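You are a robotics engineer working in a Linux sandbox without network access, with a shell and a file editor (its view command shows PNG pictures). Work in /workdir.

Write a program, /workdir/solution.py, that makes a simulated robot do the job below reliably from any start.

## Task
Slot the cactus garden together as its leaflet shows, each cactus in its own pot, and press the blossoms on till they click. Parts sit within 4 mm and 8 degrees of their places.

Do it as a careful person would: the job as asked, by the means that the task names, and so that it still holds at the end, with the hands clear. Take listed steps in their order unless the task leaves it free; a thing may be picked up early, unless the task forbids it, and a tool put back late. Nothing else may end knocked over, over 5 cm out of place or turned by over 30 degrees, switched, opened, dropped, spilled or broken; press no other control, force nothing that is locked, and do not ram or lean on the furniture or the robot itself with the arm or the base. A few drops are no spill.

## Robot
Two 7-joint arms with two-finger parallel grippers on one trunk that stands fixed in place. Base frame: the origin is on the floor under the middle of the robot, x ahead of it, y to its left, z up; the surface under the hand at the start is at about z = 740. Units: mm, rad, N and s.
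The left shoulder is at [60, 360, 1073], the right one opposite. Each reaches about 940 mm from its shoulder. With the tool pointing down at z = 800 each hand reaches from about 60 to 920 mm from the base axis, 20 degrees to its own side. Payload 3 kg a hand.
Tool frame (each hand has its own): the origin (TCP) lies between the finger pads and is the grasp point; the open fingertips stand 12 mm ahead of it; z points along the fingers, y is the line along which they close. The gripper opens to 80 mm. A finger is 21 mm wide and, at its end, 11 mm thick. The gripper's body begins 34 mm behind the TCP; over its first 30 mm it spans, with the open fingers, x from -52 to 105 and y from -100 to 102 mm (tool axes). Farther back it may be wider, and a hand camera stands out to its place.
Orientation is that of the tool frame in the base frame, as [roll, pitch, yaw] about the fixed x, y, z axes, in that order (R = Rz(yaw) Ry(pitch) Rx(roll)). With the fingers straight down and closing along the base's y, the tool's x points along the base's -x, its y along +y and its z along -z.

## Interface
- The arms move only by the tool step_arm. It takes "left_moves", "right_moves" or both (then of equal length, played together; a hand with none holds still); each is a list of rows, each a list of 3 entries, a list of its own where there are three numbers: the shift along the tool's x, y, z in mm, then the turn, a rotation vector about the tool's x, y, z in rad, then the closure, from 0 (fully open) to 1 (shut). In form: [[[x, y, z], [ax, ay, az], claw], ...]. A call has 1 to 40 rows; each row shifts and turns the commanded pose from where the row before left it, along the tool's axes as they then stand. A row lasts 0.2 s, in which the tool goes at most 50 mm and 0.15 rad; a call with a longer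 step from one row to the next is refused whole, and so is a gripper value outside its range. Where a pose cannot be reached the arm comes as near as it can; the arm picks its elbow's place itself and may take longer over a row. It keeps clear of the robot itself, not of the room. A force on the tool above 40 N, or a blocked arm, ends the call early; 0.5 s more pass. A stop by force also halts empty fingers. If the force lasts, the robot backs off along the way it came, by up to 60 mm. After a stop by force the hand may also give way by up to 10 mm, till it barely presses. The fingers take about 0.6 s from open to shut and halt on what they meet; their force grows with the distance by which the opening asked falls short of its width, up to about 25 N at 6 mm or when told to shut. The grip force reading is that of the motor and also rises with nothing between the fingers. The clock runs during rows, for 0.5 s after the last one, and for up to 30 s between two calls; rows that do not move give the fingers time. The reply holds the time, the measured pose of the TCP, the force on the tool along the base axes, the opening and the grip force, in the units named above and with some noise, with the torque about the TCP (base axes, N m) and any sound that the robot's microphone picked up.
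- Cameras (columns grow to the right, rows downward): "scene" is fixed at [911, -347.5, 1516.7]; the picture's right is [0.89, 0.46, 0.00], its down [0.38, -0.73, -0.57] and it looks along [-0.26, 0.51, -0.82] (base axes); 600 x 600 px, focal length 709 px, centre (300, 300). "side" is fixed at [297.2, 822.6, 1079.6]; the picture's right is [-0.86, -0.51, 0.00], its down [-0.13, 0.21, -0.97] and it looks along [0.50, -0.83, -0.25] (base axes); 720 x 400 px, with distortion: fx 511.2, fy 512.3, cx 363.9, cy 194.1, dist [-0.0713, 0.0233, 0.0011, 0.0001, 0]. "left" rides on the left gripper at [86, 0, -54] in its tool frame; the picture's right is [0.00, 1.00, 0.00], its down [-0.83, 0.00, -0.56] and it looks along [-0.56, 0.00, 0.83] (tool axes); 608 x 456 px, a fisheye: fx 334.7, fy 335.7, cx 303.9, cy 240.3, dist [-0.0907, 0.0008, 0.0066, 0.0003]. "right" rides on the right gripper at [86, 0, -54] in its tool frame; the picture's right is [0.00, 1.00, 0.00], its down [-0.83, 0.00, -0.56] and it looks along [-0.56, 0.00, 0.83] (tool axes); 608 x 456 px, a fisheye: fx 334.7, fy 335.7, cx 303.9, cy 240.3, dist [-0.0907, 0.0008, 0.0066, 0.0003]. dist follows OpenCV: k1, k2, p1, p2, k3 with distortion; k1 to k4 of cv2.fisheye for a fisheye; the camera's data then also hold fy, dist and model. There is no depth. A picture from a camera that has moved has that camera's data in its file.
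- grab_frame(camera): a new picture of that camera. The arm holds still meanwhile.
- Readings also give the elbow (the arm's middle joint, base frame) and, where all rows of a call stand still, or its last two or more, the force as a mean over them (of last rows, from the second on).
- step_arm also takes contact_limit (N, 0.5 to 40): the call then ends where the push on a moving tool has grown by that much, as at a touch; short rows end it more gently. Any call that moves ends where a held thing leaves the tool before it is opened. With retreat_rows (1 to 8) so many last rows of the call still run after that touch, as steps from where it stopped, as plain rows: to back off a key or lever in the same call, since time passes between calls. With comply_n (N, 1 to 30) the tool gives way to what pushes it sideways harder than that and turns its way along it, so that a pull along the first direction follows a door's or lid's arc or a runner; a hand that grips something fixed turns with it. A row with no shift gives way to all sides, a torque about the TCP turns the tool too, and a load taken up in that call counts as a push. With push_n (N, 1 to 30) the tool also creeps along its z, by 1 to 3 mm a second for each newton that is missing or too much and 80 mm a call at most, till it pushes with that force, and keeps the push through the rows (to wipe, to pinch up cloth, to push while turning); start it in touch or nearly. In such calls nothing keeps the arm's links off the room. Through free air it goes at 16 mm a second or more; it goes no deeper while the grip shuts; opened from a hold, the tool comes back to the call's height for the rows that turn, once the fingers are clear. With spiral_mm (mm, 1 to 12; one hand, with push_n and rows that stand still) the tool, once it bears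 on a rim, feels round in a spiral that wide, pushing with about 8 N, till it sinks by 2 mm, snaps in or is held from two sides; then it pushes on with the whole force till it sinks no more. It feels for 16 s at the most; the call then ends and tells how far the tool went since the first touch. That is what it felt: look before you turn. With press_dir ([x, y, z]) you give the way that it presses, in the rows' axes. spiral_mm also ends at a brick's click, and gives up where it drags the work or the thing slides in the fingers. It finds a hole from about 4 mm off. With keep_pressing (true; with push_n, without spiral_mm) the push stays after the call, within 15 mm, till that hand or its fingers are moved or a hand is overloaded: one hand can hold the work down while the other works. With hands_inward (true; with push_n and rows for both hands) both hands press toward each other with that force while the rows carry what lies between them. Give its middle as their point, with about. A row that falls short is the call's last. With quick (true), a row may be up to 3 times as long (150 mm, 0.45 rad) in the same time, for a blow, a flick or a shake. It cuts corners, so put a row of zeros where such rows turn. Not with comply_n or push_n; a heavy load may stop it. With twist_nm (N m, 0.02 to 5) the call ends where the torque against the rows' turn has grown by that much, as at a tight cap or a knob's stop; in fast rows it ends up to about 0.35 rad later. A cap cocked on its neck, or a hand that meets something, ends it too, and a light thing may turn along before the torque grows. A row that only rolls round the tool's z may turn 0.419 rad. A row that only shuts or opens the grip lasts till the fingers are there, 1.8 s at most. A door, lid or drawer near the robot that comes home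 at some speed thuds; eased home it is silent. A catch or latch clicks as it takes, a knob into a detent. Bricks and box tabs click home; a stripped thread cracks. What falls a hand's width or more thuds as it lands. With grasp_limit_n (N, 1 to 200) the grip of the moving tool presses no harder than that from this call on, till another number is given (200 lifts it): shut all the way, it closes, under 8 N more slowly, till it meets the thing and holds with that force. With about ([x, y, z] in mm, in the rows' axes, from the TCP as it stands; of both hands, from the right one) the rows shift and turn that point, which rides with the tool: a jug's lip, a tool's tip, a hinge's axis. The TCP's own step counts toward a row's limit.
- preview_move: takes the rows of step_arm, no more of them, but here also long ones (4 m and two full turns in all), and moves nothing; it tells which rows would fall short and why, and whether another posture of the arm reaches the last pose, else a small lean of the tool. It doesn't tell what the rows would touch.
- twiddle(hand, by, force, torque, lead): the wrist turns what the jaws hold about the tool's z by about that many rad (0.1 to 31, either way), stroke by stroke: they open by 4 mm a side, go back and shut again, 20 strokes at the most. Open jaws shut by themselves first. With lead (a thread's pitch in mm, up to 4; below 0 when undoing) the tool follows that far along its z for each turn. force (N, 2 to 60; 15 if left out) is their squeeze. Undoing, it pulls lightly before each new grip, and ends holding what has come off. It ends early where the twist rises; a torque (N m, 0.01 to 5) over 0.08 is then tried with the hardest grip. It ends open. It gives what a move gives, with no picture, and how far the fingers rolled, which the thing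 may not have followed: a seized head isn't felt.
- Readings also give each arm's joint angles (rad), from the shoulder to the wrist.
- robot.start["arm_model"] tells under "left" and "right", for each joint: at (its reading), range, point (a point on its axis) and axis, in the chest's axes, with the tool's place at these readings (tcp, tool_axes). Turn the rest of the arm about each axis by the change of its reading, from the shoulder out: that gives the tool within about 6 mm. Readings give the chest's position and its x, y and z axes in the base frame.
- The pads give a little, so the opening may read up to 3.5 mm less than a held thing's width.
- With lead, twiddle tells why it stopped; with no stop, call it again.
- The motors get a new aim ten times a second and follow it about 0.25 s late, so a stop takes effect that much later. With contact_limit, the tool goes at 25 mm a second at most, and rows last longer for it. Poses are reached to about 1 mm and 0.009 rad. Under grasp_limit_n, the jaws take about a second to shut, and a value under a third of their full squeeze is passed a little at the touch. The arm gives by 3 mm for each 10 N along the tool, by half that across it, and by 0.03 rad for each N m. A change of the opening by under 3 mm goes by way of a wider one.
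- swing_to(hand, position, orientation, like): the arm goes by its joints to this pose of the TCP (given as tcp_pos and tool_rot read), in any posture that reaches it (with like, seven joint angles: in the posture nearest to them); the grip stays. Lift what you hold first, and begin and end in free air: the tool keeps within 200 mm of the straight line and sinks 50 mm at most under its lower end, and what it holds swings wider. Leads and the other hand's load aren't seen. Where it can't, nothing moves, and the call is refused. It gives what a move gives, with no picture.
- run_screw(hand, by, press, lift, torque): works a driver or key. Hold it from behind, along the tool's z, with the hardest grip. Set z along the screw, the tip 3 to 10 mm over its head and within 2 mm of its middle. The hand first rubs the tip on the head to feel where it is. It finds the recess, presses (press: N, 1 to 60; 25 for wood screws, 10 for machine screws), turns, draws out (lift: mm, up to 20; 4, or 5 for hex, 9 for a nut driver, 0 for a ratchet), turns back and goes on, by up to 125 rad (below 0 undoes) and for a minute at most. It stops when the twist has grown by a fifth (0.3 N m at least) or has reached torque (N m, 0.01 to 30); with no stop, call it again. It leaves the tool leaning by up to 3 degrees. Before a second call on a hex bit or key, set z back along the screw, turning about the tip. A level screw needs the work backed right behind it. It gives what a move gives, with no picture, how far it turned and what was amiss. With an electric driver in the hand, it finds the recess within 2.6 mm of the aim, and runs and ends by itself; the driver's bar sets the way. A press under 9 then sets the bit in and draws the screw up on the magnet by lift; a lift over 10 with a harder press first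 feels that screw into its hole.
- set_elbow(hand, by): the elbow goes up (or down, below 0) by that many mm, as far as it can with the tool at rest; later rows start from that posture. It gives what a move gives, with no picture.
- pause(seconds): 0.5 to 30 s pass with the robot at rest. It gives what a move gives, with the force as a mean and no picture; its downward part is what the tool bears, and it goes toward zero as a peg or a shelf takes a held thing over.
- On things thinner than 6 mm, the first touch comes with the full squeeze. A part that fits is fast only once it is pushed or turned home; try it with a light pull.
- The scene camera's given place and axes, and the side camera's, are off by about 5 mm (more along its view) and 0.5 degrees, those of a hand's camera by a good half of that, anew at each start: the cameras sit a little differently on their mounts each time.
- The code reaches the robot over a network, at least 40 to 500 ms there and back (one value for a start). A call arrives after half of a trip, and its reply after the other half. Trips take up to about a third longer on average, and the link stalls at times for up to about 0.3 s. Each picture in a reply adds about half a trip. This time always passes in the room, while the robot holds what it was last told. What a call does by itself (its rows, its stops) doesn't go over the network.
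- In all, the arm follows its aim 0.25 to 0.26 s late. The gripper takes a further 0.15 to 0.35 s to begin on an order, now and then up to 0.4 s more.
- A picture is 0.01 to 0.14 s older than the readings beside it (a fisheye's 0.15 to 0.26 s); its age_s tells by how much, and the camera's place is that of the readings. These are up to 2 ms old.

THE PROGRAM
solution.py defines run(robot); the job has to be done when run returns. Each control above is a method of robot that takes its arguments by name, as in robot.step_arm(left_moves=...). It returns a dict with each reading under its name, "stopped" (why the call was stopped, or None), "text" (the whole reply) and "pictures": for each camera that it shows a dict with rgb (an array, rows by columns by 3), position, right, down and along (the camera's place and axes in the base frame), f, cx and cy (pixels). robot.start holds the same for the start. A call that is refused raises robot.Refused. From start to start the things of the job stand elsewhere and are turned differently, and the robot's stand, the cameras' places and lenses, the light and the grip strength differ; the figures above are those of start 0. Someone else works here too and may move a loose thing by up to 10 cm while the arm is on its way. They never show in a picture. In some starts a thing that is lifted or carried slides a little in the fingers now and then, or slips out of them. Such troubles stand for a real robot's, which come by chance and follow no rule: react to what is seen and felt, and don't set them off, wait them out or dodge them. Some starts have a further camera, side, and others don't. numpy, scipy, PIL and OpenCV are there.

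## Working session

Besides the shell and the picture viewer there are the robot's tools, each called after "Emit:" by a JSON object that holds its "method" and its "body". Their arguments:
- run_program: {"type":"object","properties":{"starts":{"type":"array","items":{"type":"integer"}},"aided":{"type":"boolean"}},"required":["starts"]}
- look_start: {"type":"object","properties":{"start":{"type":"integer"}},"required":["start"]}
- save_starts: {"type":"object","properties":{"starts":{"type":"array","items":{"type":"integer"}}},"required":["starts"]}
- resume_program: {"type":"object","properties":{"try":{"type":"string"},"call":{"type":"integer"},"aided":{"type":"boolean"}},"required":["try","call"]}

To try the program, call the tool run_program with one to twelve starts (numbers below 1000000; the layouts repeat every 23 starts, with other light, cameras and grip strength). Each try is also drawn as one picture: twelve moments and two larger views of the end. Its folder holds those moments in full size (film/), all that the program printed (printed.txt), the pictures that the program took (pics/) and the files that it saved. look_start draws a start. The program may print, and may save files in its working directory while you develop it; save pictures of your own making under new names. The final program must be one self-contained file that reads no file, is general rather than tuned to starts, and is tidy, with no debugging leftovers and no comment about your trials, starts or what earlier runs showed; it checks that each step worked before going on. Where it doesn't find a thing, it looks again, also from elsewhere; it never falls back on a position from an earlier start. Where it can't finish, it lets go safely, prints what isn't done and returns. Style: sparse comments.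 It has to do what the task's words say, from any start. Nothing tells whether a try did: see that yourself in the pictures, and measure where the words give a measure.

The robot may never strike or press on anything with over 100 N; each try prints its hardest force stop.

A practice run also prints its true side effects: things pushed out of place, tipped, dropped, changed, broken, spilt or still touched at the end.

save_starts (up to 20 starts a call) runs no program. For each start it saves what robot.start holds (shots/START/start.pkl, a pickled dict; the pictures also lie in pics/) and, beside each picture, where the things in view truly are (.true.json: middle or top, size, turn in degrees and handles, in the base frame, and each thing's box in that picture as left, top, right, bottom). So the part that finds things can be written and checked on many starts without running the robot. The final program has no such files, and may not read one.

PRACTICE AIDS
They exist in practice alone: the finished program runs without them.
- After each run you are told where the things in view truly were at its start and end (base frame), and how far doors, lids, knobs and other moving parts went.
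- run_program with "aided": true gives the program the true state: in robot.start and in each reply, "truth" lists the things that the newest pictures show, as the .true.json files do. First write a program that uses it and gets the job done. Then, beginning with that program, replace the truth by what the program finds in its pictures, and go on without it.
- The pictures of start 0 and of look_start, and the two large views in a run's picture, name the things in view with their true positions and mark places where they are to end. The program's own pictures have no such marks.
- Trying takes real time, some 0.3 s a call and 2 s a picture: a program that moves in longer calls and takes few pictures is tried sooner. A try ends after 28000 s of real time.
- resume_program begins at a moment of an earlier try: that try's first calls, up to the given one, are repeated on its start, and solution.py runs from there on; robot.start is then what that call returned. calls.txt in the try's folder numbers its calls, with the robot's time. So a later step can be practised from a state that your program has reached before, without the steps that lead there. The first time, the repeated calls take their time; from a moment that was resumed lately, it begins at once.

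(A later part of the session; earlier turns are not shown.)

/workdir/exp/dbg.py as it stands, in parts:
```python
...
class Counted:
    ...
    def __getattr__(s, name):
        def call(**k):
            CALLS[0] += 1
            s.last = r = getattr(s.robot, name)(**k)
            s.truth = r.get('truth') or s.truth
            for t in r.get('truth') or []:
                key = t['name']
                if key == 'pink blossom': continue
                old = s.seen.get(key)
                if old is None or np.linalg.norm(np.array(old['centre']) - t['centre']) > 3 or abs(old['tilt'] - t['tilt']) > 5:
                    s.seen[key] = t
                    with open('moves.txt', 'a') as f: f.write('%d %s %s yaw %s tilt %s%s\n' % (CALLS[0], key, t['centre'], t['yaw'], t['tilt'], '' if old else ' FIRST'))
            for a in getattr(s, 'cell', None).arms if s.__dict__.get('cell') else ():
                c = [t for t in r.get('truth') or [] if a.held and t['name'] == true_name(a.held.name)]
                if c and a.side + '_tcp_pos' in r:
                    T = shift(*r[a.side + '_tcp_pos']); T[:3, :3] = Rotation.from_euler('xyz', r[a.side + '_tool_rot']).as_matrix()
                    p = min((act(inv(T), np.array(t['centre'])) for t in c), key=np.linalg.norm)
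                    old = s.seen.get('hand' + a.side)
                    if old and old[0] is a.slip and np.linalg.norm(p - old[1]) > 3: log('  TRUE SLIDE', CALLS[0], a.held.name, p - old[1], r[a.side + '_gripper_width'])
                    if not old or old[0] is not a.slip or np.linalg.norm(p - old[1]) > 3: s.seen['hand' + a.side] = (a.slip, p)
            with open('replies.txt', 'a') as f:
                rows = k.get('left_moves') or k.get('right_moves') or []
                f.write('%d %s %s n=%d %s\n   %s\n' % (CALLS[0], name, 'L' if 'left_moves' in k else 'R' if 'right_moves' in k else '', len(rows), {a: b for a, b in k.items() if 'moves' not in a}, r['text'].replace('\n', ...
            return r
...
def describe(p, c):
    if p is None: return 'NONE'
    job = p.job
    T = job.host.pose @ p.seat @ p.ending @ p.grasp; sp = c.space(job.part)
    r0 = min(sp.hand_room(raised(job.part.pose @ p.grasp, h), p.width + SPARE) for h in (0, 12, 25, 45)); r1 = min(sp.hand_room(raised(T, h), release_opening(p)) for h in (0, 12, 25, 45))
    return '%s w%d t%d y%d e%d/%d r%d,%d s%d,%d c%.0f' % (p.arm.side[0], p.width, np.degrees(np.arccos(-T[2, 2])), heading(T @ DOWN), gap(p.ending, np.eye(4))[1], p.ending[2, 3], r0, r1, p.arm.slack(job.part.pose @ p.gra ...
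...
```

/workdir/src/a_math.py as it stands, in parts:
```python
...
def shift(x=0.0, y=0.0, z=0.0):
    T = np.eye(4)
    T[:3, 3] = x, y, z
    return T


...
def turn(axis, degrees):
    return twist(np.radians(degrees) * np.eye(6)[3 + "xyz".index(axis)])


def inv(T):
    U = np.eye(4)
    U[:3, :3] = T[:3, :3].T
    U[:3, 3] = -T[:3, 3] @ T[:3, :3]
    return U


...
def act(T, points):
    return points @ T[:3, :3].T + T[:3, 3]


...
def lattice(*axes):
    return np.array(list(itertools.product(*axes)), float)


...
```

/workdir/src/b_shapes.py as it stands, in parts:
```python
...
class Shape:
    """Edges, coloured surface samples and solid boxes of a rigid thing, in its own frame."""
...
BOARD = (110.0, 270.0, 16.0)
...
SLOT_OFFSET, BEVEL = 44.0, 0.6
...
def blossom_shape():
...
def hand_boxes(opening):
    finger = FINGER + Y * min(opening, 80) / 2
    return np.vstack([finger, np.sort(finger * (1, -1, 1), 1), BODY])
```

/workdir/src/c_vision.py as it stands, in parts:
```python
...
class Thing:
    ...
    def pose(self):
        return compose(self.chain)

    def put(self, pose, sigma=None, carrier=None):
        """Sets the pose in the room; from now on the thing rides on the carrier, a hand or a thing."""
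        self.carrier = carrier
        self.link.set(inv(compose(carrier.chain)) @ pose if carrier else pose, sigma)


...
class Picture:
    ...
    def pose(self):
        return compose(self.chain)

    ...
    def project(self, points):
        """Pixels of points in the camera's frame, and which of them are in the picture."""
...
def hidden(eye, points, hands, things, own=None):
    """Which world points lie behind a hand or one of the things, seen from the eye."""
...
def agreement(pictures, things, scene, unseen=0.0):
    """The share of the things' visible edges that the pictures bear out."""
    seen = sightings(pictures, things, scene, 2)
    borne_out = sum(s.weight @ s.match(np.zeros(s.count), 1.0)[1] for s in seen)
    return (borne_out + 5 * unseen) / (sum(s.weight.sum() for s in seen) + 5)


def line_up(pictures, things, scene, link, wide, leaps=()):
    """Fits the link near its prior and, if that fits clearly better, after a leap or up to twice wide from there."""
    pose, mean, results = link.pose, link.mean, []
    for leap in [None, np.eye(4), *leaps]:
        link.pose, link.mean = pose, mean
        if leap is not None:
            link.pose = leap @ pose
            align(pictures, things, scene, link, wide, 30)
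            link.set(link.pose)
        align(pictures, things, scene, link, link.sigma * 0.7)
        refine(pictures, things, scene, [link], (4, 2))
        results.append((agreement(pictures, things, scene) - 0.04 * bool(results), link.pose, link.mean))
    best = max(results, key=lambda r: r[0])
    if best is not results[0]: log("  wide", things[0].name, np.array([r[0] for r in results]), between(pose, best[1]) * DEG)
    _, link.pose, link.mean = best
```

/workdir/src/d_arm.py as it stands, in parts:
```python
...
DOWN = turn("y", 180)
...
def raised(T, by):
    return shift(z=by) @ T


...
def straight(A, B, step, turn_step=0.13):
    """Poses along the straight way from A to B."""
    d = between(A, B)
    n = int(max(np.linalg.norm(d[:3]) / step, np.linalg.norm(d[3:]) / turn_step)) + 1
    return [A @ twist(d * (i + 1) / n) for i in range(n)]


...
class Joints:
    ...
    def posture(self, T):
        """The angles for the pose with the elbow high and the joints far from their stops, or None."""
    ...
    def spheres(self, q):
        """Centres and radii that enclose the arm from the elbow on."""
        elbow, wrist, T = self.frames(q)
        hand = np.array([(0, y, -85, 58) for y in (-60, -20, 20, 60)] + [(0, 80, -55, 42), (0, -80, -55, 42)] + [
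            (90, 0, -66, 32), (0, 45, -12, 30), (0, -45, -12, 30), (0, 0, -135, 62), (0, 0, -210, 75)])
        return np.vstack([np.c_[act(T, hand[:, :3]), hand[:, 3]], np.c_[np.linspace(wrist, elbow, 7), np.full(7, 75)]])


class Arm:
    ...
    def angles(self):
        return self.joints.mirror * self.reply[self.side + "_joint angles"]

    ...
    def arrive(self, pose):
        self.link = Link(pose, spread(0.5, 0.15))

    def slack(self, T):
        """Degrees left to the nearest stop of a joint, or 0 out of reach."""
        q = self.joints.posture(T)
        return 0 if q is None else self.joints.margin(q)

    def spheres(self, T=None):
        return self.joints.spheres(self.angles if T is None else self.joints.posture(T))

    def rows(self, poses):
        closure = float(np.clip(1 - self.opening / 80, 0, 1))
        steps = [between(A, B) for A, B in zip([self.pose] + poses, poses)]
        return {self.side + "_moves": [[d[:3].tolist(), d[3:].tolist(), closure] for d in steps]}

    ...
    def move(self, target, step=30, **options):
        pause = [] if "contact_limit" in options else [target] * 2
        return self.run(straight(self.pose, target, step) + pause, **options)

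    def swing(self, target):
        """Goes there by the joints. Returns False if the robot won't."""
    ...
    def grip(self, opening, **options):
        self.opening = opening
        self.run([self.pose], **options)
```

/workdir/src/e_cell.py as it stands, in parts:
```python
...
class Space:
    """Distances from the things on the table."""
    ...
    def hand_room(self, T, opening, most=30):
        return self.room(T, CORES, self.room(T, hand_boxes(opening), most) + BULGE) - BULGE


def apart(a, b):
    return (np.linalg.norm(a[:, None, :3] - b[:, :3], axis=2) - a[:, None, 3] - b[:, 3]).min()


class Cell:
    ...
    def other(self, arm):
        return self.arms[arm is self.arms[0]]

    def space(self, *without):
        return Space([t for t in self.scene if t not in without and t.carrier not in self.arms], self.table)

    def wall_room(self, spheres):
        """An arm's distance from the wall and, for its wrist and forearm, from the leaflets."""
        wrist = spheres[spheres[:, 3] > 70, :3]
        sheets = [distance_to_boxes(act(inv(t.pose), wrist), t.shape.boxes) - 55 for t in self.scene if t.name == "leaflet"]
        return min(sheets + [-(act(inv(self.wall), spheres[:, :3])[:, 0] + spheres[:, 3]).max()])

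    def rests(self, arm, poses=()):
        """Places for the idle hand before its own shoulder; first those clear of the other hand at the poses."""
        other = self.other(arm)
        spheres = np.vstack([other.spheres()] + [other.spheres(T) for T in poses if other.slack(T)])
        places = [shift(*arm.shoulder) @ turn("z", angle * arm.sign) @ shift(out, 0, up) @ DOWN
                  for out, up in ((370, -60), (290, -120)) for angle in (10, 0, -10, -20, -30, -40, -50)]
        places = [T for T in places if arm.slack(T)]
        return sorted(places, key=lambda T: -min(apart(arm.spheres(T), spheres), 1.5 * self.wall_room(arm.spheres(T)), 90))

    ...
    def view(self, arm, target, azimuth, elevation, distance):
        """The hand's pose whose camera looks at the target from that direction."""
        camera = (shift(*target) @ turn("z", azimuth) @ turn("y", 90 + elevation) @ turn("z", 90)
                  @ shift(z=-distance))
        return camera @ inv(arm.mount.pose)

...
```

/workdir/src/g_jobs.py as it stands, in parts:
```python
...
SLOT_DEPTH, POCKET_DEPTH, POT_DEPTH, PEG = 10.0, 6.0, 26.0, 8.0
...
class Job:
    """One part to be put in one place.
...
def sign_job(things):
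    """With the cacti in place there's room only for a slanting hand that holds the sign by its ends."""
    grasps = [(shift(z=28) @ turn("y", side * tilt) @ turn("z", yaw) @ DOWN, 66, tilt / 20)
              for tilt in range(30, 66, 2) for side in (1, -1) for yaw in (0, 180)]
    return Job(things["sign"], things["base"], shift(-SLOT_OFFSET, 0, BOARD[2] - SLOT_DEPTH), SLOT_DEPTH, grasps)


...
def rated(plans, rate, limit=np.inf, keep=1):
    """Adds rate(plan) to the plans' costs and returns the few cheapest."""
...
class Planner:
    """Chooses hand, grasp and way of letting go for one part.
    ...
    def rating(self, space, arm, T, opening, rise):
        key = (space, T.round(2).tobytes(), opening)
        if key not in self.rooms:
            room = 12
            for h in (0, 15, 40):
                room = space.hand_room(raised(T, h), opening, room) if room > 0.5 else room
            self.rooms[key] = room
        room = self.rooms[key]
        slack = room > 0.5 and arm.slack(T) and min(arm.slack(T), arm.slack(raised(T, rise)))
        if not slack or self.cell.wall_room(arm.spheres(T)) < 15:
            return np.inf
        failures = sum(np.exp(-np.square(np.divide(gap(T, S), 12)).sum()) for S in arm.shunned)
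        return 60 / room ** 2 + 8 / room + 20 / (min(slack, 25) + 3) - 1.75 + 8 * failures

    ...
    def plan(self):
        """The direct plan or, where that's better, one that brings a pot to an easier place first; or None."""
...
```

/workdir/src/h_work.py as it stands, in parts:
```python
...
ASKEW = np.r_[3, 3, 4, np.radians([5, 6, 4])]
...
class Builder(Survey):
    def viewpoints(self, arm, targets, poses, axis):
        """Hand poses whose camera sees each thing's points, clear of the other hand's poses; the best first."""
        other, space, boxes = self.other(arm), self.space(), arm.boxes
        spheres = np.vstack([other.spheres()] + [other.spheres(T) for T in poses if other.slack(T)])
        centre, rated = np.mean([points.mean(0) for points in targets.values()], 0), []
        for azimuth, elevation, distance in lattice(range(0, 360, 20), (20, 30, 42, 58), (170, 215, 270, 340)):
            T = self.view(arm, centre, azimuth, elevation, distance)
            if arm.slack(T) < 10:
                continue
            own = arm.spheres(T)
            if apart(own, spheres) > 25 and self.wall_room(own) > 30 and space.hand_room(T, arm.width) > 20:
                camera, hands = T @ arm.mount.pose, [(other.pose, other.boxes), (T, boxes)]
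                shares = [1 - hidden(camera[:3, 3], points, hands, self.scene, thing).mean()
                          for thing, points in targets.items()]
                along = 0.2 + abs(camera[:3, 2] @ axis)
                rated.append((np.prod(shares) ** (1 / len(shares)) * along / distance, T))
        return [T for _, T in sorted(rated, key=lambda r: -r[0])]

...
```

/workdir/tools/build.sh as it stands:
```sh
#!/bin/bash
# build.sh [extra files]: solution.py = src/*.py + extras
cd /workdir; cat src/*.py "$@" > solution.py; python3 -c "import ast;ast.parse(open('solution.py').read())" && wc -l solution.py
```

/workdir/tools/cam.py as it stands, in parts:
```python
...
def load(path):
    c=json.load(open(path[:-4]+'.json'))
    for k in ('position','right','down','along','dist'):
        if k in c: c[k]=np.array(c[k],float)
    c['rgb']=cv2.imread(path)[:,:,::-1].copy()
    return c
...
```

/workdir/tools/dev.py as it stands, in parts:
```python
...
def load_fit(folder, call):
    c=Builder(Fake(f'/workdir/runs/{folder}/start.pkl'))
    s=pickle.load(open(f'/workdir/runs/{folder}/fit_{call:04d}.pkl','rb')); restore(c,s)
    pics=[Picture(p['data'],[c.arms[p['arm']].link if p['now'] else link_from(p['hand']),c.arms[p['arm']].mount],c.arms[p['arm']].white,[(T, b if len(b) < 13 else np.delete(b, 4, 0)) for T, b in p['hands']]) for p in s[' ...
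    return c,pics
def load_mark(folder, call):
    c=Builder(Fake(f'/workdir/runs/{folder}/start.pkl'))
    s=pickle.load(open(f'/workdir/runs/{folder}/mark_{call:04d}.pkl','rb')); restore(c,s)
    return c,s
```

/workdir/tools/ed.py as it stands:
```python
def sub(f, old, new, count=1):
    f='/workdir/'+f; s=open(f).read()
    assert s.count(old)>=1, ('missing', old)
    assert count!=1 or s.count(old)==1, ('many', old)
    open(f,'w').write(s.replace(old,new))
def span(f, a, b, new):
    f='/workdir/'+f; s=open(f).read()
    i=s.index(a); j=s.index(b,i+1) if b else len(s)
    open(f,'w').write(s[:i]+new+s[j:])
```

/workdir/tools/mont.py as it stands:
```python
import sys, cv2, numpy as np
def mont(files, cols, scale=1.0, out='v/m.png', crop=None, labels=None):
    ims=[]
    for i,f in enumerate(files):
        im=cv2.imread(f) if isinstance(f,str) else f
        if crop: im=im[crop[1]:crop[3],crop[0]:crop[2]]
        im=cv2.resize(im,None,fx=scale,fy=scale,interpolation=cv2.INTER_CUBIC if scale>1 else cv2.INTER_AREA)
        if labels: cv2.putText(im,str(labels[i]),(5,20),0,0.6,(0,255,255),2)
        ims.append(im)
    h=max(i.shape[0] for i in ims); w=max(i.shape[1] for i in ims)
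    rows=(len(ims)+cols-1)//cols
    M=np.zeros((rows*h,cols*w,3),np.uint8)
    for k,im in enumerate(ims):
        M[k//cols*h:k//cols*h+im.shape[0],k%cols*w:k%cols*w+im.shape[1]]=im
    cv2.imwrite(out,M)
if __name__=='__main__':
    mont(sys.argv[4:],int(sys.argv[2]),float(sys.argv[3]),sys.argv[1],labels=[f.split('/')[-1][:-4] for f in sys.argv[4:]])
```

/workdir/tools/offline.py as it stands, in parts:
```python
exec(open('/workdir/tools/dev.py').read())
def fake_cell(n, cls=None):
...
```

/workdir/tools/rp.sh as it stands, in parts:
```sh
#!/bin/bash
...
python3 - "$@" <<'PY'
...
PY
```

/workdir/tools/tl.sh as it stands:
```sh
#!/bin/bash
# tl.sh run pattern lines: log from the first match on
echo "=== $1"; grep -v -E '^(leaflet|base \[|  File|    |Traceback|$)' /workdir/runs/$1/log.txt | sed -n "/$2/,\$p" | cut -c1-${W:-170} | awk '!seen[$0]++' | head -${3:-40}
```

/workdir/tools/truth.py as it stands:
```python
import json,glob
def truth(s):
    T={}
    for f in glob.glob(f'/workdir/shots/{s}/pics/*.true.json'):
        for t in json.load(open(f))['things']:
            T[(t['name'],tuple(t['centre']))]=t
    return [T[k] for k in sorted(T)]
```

```bash
cd /workdir; export OMP_NUM_THREADS=1 OPENBLAS_NUM_THREADS=1; cat > /tmp/p1.py <<'E'
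exec(open('/workdir/tools/ed.py').read())
sub('src/c_vision.py','(agreement(pictures, things, scene) - 0.04 * bool(results), link.pose','(agreement(pictures, things, scene) * (0.83 if results else 1), link.pose')
sub('src/g_jobs.py','20 / (min(slack, 25) + 3) - 1.75','100 / (min(slack, 25) + 3) - 4.6')
sub('src/g_jobs.py','''    grasps = [(shift(z=28) @ turn("y", side * tilt) @ turn("z", yaw) @ DOWN, 66, tilt / 20)
              for tilt in range(30, 66, 2) for side in (1, -1) for yaw in (0, 180)]
    return Job(things["sign"], things["base"], shift(-SLOT_OFFSET, 0, BOARD[2] - SLOT_DEPTH), SLOT_DEPTH, grasps)''',
'''    grasps = [(shift(z=height) @ turn("y", side * tilt) @ turn("z", yaw) @ DOWN, 66, 1.5 * (height - 27))
              for height, tilt, side, yaw in lattice((27, 28.5, 30), range(40, 66, 2), (1, -1), (0, 180))]
    seat, endings = shift(-SLOT_OFFSET, 0, BOARD[2] - SLOT_DEPTH), [(shift(z=early), early) for early in (0, 2, 4)]
    return Job(things["sign"], things["base"], seat, SLOT_DEPTH, grasps, endings=endings)''')
sub('src/e_cell.py','''for out, up in ((370, -60), (290, -120)) for angle''','''for out, up in ((370, -60), (290, -120), (400, 150)) for angle''')
E
python3 /tmp/p1.py; cat > /tmp/t2.py <<'E'
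exec(open('/workdir/tools/dev.py').read())
def log(*a): pass
for folder in ('025_start5','025_start16'):
    calls=sorted(int(f[-8:-4]) for f in glob.glob(f'/workdir/runs/{folder}/mark_*.pkl'))
    for k in calls:
        s=pickle.load(open(f'/workdir/runs/{folder}/mark_{k:04d}.pkl','rb'))
        if s['name']=='blossom 2 done': break
    c,s=load_mark(folder,k); job=sign_job(c.things); p=Planner(c,job).plan(); print(folder,k,describe(p,c),p.grasp[2,3])
    arm=p.arm; obs=c.other(arm)
    print([ (T[:3,3].round(), round(apart(obs.spheres(T),arm.spheres(p.target))), round(obs.slack(T))) for T in c.rests(obs,[p.target,job.part.pose@p.grasp])[:3]])
    T=raised(p.target,p.entry+5); arm.arrive(T); arm.reply=dict(arm.reply); arm.reply[arm.side+'_joint angles']=arm.joints.posture(T)*arm.joints.mirror; arm.reply[arm.side+'_gripper_width']=65
    job.part.put(T@inv(p.grasp),carrier=arm); arm.held=job.part
    pts=act(job.part.pose,job.part.shape.edges[::4,:3]); centre=pts.mean(0); sp=c.space(); spheres=arm.spheres(); out=[]
    for az,el,d in lattice(range(0,360,10),(12,20,30,42,58,70),(170,215,270,340)):
        V=c.view(obs,centre,az,el,d)
        if obs.slack(V)<10: continue
        own=obs.spheres(V)
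        if apart(own,spheres)>25 and c.wall_room(own)>30 and sp.hand_room(V,80)>20:
            cam=V@obs.mount.pose
            out.append((round(1-hidden(cam[:3,3],pts,[(arm.pose,arm.boxes),(V,obs.boxes)],c.scene,job.part).mean(),2),az,el,d))
    print(np.array(sorted(out)[::-1][:12]).tolist(), len(out))
E
python3 /tmp/t2.py; tools/tl.sh 025_start5 '^sign' 14
```

```text
025_start5 511 l w66 t54 y179 e0/4 r5,6 s35,39 c13 30.0
[(array([ 424., -424., 1012.]), 301, 19), (array([ 429., -359., 1012.]), 244, 19), (array([ 424., -295., 1012.]), 195, 19)]
[[0.45, 120.0, 58.0, 270.0], [0.45, 100.0, 58.0, 340.0], [0.43, 120.0, 70.0, 340.0], [0.43, 110.0, 70.0, 340.0], [0.43, 110.0, 58.0, 340.0], [0.43, 110.0, 58.0, 270.0], [0.41, 220.0, 70.0, 340.0], [0.41, 140.0, 58.0, 340.0], [0.41, 130.0, 70.0, 340.0], [0.41, 130.0, 58.0, 340.0], [0.41, 130.0, 58.0, 270.0], [0.41, 120.0, 58.0, 340.0]] 80
025_start16 568 r w66 t54 y-179 e0/2 r5,5 s20,46 c13 30.0
[(array([ 456.,  429., 1224.]), 348, 49), (array([ 462.,  359., 1224.]), 290, 49), (array([ 456.,  290., 1224.]), 233, 49)]
[[0.46, 260.0, 58.0, 270.0], [0.46, 230.0, 58.0, 270.0], [0.45, 260.0, 58.0, 340.0], [0.45, 250.0, 58.0, 340.0], [0.45, 250.0, 58.0, 270.0], [0.45, 240.0, 58.0, 340.0], [0.45, 240.0, 58.0, 270.0], [0.43, 270.0, 58.0, 340.0], [0.43, 260.0, 70.0, 340.0], [0.43, 250.0, 70.0, 340.0], [0.41, 240.0, 70.0, 340.0], [0.41, 230.0, 58.0, 340.0]] 100
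=== 025_start5
sign l w66 t52 y179 e0/0 r4,0 s38,11 c93
  agree [0.48]
  agree [0.54]
 pick [ 0.74  0.02 -0.66  0.15  0.57 -0.07] [0.46, 0.52]
 width 65.0 66 [ 0.1 -0.4  0.6]
  then l w66 t52 y179 e0/0 r30,0 s39,11 c87
TROUBLE no way to the place of the sign
#525 trouble t=932 cpu=150
sign l w66 t52 y179 e0/0 r30,0 s39,11 c95
#526 trouble t=945 cpu=162
sign l w66 t52 y179 e0/0 r30,0 s39,11 c103
#527 trouble t=958 cpu=176
sign l w66 t52 y179 e0/0 r30,0 s39,11 c111
#528 trouble t=972 cpu=188
```

```bash
cd /workdir; cat > /tmp/p2.py <<'E'
exec(open('/workdir/tools/ed.py').read())
sub('src/h_work.py','''                shares = [1 - hidden(camera[:3, 3], points, hands, self.scene, thing).mean()
                          for thing, points in targets.items()]
                along = 0.2 + abs(camera[:3, 2] @ axis)
                rated.append((np.prod(shares) ** (1 / len(shares)) * along / distance, T))''',
'''                shares = np.array([1 - hidden(camera[:3, 3], points, hands, self.scene, thing).mean()
                                   for thing, points in targets.items()])
                sight = np.prod(shares * np.minimum(shares, 0.4)) ** (1 / len(shares))
                rated.append((sight * (0.2 + abs(camera[:3, 2] @ axis)) / distance, T))''')
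E
python3 /tmp/p2.py; cat > exp/e9.py <<'E'
def run(robot):
    c = Builder(Counted(robot)); A, B = c.arms
    rots = Rotation.random(400, random_state=0).as_matrix()
    plateA = shift(-9, 0, 12) @ turn('y', 90)            # along +x, closing along y, camera towards the foot
    configs = {
        'plate66': (plateA, 40, shift(z=66) @ turn('z', 90) @ DOWN, 15),
        'opposed x': (shift(z=4), 45, shift(z=24) @ turn('z', 90) @ DOWN, 63),
        'opposed par': (shift(z=0), 50, shift(z=28) @ DOWN, 63),
        'pot side': (shift(-20, 0, 16) @ turn('y', 90), 52, shift(5, 0, 24) @ turn('y', 30) @ turn('z', 180) @ DOWN, 63),
        'fence': (shift(-9, 92, 34) @ turn('y', 90) @ turn('z', 90), 68, shift(z=43) @ turn('z', 90) @ DOWN, 15),
        'sign': (shift(-9, 0, 15) @ turn('y', 90) @ turn('z', 90), 31, shift(z=30) @ turn('y', 54) @ turn('z', 180) @ DOWN, 76),
    }
    for name, (ga, wa, gb, wb) in configs.items():
        best = []
        for R in rots:
            P = shift(560, 0, 1060); P[:3, :3] = R
            poses = [(A, P @ ga), (A, P @ ga @ shift(z=-120)), (B, P @ gb), (B, P @ gb @ shift(z=-150))]
            slack = min(a.slack(T) for a, T in poses)
            if slack > 8:
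                a, b = A.spheres(P @ ga), B.spheres(P @ gb)
                best.append((min(slack, 25) + min(apart(a[11:], b), apart(a, b[11:]), 80) / 3, P))
        score, P = max(best, key=lambda r: r[0])
        A.grip(wa); B.grip(wb)
        ok = B.swing(shift(450, -350, 1100) @ DOWN), A.swing(P @ ga), B.swing(P @ gb @ shift(z=-150))
        way = straight(B.pose, P @ gb @ shift(z=20), 5.01)
        r = robot.preview_move(**B.rows(way))
        hand = Thing('h', Shape(hand_boxes(wa), 3), P @ ga)
        print(name, len(best), round(score), ok, len(way), 'room', Space([hand], -np.inf).hand_room(P @ gb, wb), r['text'][:400])
E
tools/build.sh exp/dbg.py exp/e9.py
```

```text
1871 solution.py
```

Emit:
{"method": "run_program", "body": {"starts": [0]}}

```text
start 0: the program crashed; ended at 6 s after 6 calls; force stops 0; side effects: none; picture: runs/026_start0/film.png
truly, at the start (base frame, mm): garden base middle [705.0, 135.0, 748.0], turned -90.0 degrees; picket fence middle [616.0, 134.0, 780.0], turned -90.0 degrees; yellow sign middle [590.0, 358.0, 768.0], turned -80.0 degrees; blue pot middle [807.0, 73.0, 756.0], turned -85.0 degrees; broad round cactus half middle [638.0, 367.0, 789.0], turned -80.0 degrees; pegged round cactus half middle [730.0, -37.0, 793.0], turned 2.0 degrees; orange pot middle [804.0, 232.0, 756.0], turned -100.0 degrees; broad tall cactus half middle [766.0, 389.0, 801.0], turned -80.0 degrees; pegged tall cactus half middle [733.0, -118.0, 806.0], turned 2.0 degrees; cream pot middle [843.0, -128.0, 756.0], turned 11.0 degrees; broad paddle cactus half middle [702.0, 378.0, 793.0], turned -80.0 degrees; pegged paddle cactus half middle [732.0, -79.0, 796.0], turned 2.0 degrees; pink blossom middle [655.0,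 -41.0, 769.0], turned 2.0 degrees; pink blossom middle [658.0, -121.0, 769.0], turned 2.0 degrees; pink blossom middle [620.0, -83.0, 769.0], turned 2.0 degrees; fence block middle [616.0, 134.0, 748.0], turned -90.0 degrees
truly, at the end (base frame, mm): garden base middle [705.0, 135.0, 748.0], turned -90.0 degrees; picket fence middle [616.0, 134.0, 780.0], turned -90.0 degrees; yellow sign middle [590.0, 358.0, 768.0], turned -80.0 degrees; blue pot middle [807.0, 73.0, 756.0], turned -85.0 degrees; broad round cactus half middle [638.0, 367.0, 789.0], turned -80.0 degrees; pegged round cactus half middle [730.0, -37.0, 793.0], turned 2.0 degrees; orange pot middle [804.0, 232.0, 756.0], turned -100.0 degrees; broad tall cactus half middle [766.0, 389.0, 801.0], turned -80.0 degrees; pegged tall cactus half middle [733.0, -118.0, 806.0], turned 2.0 degrees; cream pot middle [843.0, -128.0, 756.0], turned 11.0 degrees; broad paddle cactus half middle [702.0, 378.0, 793.0], turned -80.0 degrees; pegged paddle cactus half middle [732.0, -79.0, 796.0], turned 2.0 degrees; pink blossom middle [655.0, -41.0, 769.0], turned 2.0 degrees; pink blossom middle [658.0, -121.0, 769.0], turned 2.0 degrees; pink blossom middle [620.0, -83.0, 769.0], turned 2.0 degrees; fence block middle [616.0, 134.0, 748.0], turned -90.0 degrees
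Traceback (most recent call last):
  File "solution.py", line 1869, in run
    r = robot.preview_move(**B.rows(way))
Refused: the rows must be a list of 1 to 40 entries
```

```bash
cd /workdir; cat runs/026_start0/log.txt | cut -c1-200; tools/rp.sh 026_start0 1 6 | cut -c1-250
```

```text
refused it found no way there; nothing moved left [ 559.13   -0.83 1045.05] [ 509.2  223.6 1028. ] [338. 317. 288. 260. 229. 249.] [  5.  46.  13. 102. 100. 122.  43.]
refused it found no way there; nothing moved right [ 488.96 -123.41  897.58] [ 450.   -349.88 1099.85] [338. 289. 262. 248. 231. 257.] [  14.   58.  -18.  130. -106.  127.  -76.]
1 step_arm L n=1 {} [509.2, 223.6, 1028.0] [-3.141, 0.001, -3.141] [0.2, 0.7, -0.2] 40.2 0.0
2 step_arm R n=1 {} [577.6, -169.9, 1082.8] [-3.141, -0.002, 3.141] [-0.8, 0.6, -0.1] 14.5 0.1
3 swing_to  n=0 right [450.0, -349.6, 1099.5] [-3.141, -0.001, -3.138] [-1.1, 0.3, 0.2] 14.5 0.1
```

```bash
cd /workdir; python3 - <<'E'
exec(open('/workdir/tools/ed.py').read())
sub('exp/e9.py','random(400','random(1500')
sub('exp/e9.py',"min(apart(a[11:], b), apart(a, b[11:]), 80) / 3, P","min(apart(a[11:], b), apart(a, b[11:]), 80) / 3 - 30 * max((P @ ga)[2, 2], (P @ gb)[2, 2]), P")
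sub('exp/e9.py',"ok = B.swing(shift(450, -350, 1100) @ DOWN), A.swing(P @ ga), B.swing(P @ gb @ shift(z=-150))","""go = lambda arm, T: arm.swing(T) or all(arm.slack(U) and arm.swing(U) for U in straight(arm.pose, T, 200, 0.7))
        if name != 'plate66': B.move(B.pose @ shift(z=-40))
        ok = go(B, shift(450, -350, 1100) @ DOWN), go(A, shift(450, 200, 1100) @ DOWN), go(A, P @ ga), go(B, P @ gb @ shift(z=-150))
        if not all(ok): print(name, ok); continue""")
E
tools/build.sh exp/dbg.py exp/e9.py
```

```text
1874 solution.py
```

Emit:
{"method": "run_program", "body": {"starts": [0], "aided": true}}

```text
start 0: the program ran to its end; ended at 112 s after 47 calls; force stops 0; side effects: none; picture: runs/027_start0/film.png
truly, at the start (base frame, mm): garden base middle [705.0, 135.0, 748.0], turned -90.0 degrees; picket fence middle [616.0, 134.0, 780.0], turned -90.0 degrees; yellow sign middle [590.0, 358.0, 768.0], turned -80.0 degrees; blue pot middle [807.0, 73.0, 756.0], turned -85.0 degrees; broad round cactus half middle [638.0, 367.0, 789.0], turned -80.0 degrees; pegged round cactus half middle [730.0, -37.0, 793.0], turned 2.0 degrees; orange pot middle [804.0, 232.0, 756.0], turned -100.0 degrees; broad tall cactus half middle [766.0, 389.0, 801.0], turned -80.0 degrees; pegged tall cactus half middle [733.0, -118.0, 806.0], turned 2.0 degrees; cream pot middle [843.0, -128.0, 756.0], turned 11.0 degrees; broad paddle cactus half middle [702.0, 378.0, 793.0], turned -80.0 degrees; pegged paddle cactus half middle [732.0, -79.0, 796.0], turned 2.0 degrees; pink blossom middle [655.0, -41.0, 769.0], turned 2.0 degrees; pink blossom middle [658.0, -121.0, 769.0], turned 2.0 degrees; pink blossom middle [620.0, -83.0, 769.0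], turned 2.0 degrees; fence block middle [616.0, 134.0, 748.0], turned -90.0 degrees
truly, at the end (base frame, mm): garden base middle [705.0, 135.0, 748.0], turned -90.0 degrees; picket fence middle [616.0, 134.0, 780.0], turned -90.0 degrees; yellow sign middle [590.0, 358.0, 768.0], turned -80.0 degrees; blue pot middle [807.0, 73.0, 756.0], turned -85.0 degrees; broad round cactus half middle [638.0, 367.0, 789.0], turned -80.0 degrees; pegged round cactus half middle [730.0, -37.0, 793.0], turned 2.0 degrees; orange pot middle [804.0, 232.0, 756.0], turned -100.0 degrees; broad tall cactus half middle [766.0, 389.0, 801.0], turned -80.0 degrees; pegged tall cactus half middle [733.0, -118.0, 806.0], turned 2.0 degrees; cream pot middle [843.0, -128.0, 756.0], turned 11.0 degrees; broad paddle cactus half middle [702.0, 378.0, 793.0], turned -80.0 degrees; pegged paddle cactus half middle [732.0, -79.0, 796.0], turned 2.0 degrees; pink blossom middle [655.0, -41.0, 769.0], turned 2.0 degrees; pink blossom middle [658.0, -121.0, 769.0], turned 2.0 degrees; pink blossom middle [620.0, -83.0, 769.0], turned 2.0 degrees; slotted block middle [682.0, -80.0, 753.0], turned -88.0 degrees
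plate66 374 72 (True, True, True, True) 34 room 23.43608329051588 every row is in reach
opposed x 374 50 (True, True, True, True) 34 room 24.186773244895477 every row is in reach
opposed par 377 52 (True, True, True, True) 34 room 3.999999999999986 every row is in reach
pot side 357 66 (True, True, True, True) 34 room -0.6166697508024441 every row is in reach
fence 368 62 (True, True, True, True) 34 room 6.010346046769783 every row is in reach
sign 354 58 (True, True, True, True) 34 room 22.637848110926797 every row is in reach
```

```bash
cd /workdir; grep -l "observer away" runs/*/log.txt; grep -h -A1 "preview_move" runs/02*/replies.txt | grep -v "every row is in reach" | grep -v preview_move | grep -v '^--' | cut -c1-400 | head -5; grep -h "would meet" runs/*/replies.txt | cut -c1-800 | head -2
```

```text
runs/025_start5/log.txt
   left hand would fall short: row 2 (row 2: the arm would meet the other arm; short by 14.0 mm and 0.0 rad; no clear posture reaches the last pose from here; it does with the tool turned by [0.0, -0.262, 0.0] rad about the base axes)
   right hand would fall short: row 8 (row 8: the arm would meet the other arm; short by 22.0 mm and 0.052 rad; no clear posture reaches the last pose from here; it does with the tool turned by [0.227, -0.052, 0.105] rad about the base axes)
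   right hand would fall short: row 8, 9 (row 8: the arm would meet the other arm; short by 43.0 mm and 0.087 rad; no clear posture reaches the last pose from here; it does with the tool turned by [0.227, -0.052, 0.105] rad about the base axes)
```

View /workdir/runs/027_start0/film.png

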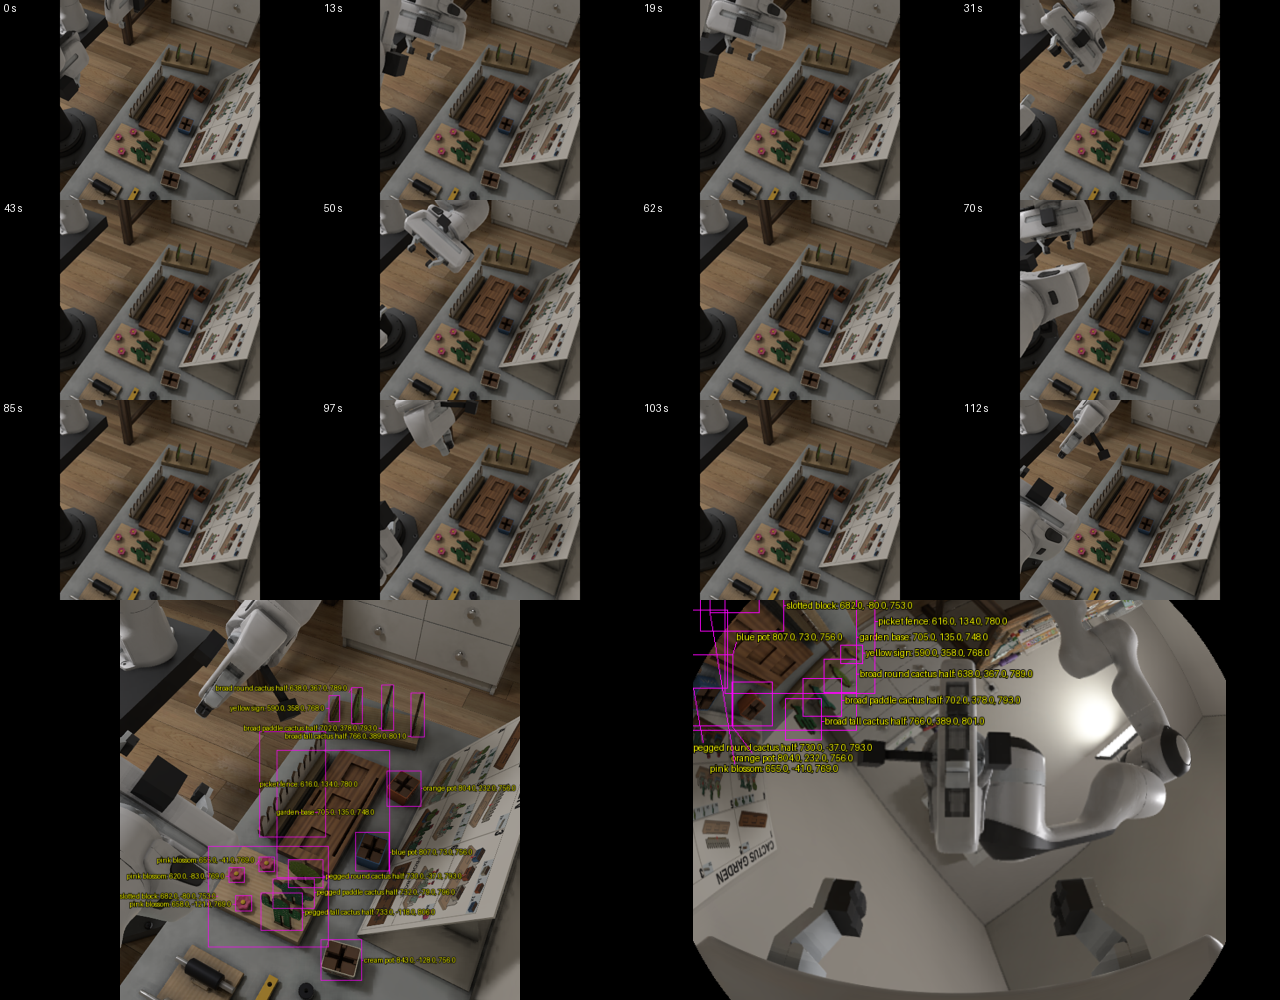

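```bash
cd /workdir; export OMP_NUM_THREADS=1 OPENBLAS_NUM_THREADS=1; cat > /tmp/t3.py <<'E'
exec(open('/workdir/tools/dev.py').read())
def log(*a): pass
import os
def model(rb, zb, rm, zm, zt):
    s=blossom_shape()
    a=np.radians(np.arange(0,360,10)); ring=np.c_[np.sin(-a),np.cos(a),0*a]; r=(10.3+2.4*np.abs(np.cos(3*a)))[:,None]
    return s,ring,r
ims=[]
for folder,call,name in (('025_start10',409,'blossom 0'),('025_start16',598,'blossom 1'),('025_start16',598,'blossom 0'),('025_start16',598,'blossom 2'),('025_start10',417,'blossom 1')):
    c,pics=load_fit(folder,call); t=c.things[name]
    line_up(pics,[t],c.scene,t.link,ASKEW)
    s,ring,r=model(0,0,0,0,0)
    for p in pics:
        L=inv(p.pose)@t.pose
        uv,ok=p.project(act(L,np.array([[0,0,7.]]))); d=np.linalg.norm(L[:3,3])
        if not ok[0]: continue
        R=int(334*20/d)+2; x0,y0=int(max(0,uv[0,0]-R)),int(max(0,uv[0,1]-R)); sc=480/(2*R)
        im=np.clip(p.data['rgb'][y0:y0+2*R,x0:x0+2*R,::-1]*1.6,0,255).astype(np.uint8); im=cv2.resize(im,None,fx=sc,fy=sc,interpolation=cv2.INTER_CUBIC)
        for pts,col in ((ring*r+13*Z,(0,255,0)),(ring*r*0.78,(255,255,0))):
            for q in p.project(act(L,pts))[0]: cv2.circle(im,tuple(np.rint((q-(x0,y0)+0.5)*sc).astype(int)),2,col,-1)
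        ims.append(im)
mont(ims[:8],4,1,'/workdir/v/a.png')
E
python3 /tmp/t3.py
```

```text
(no output)
```

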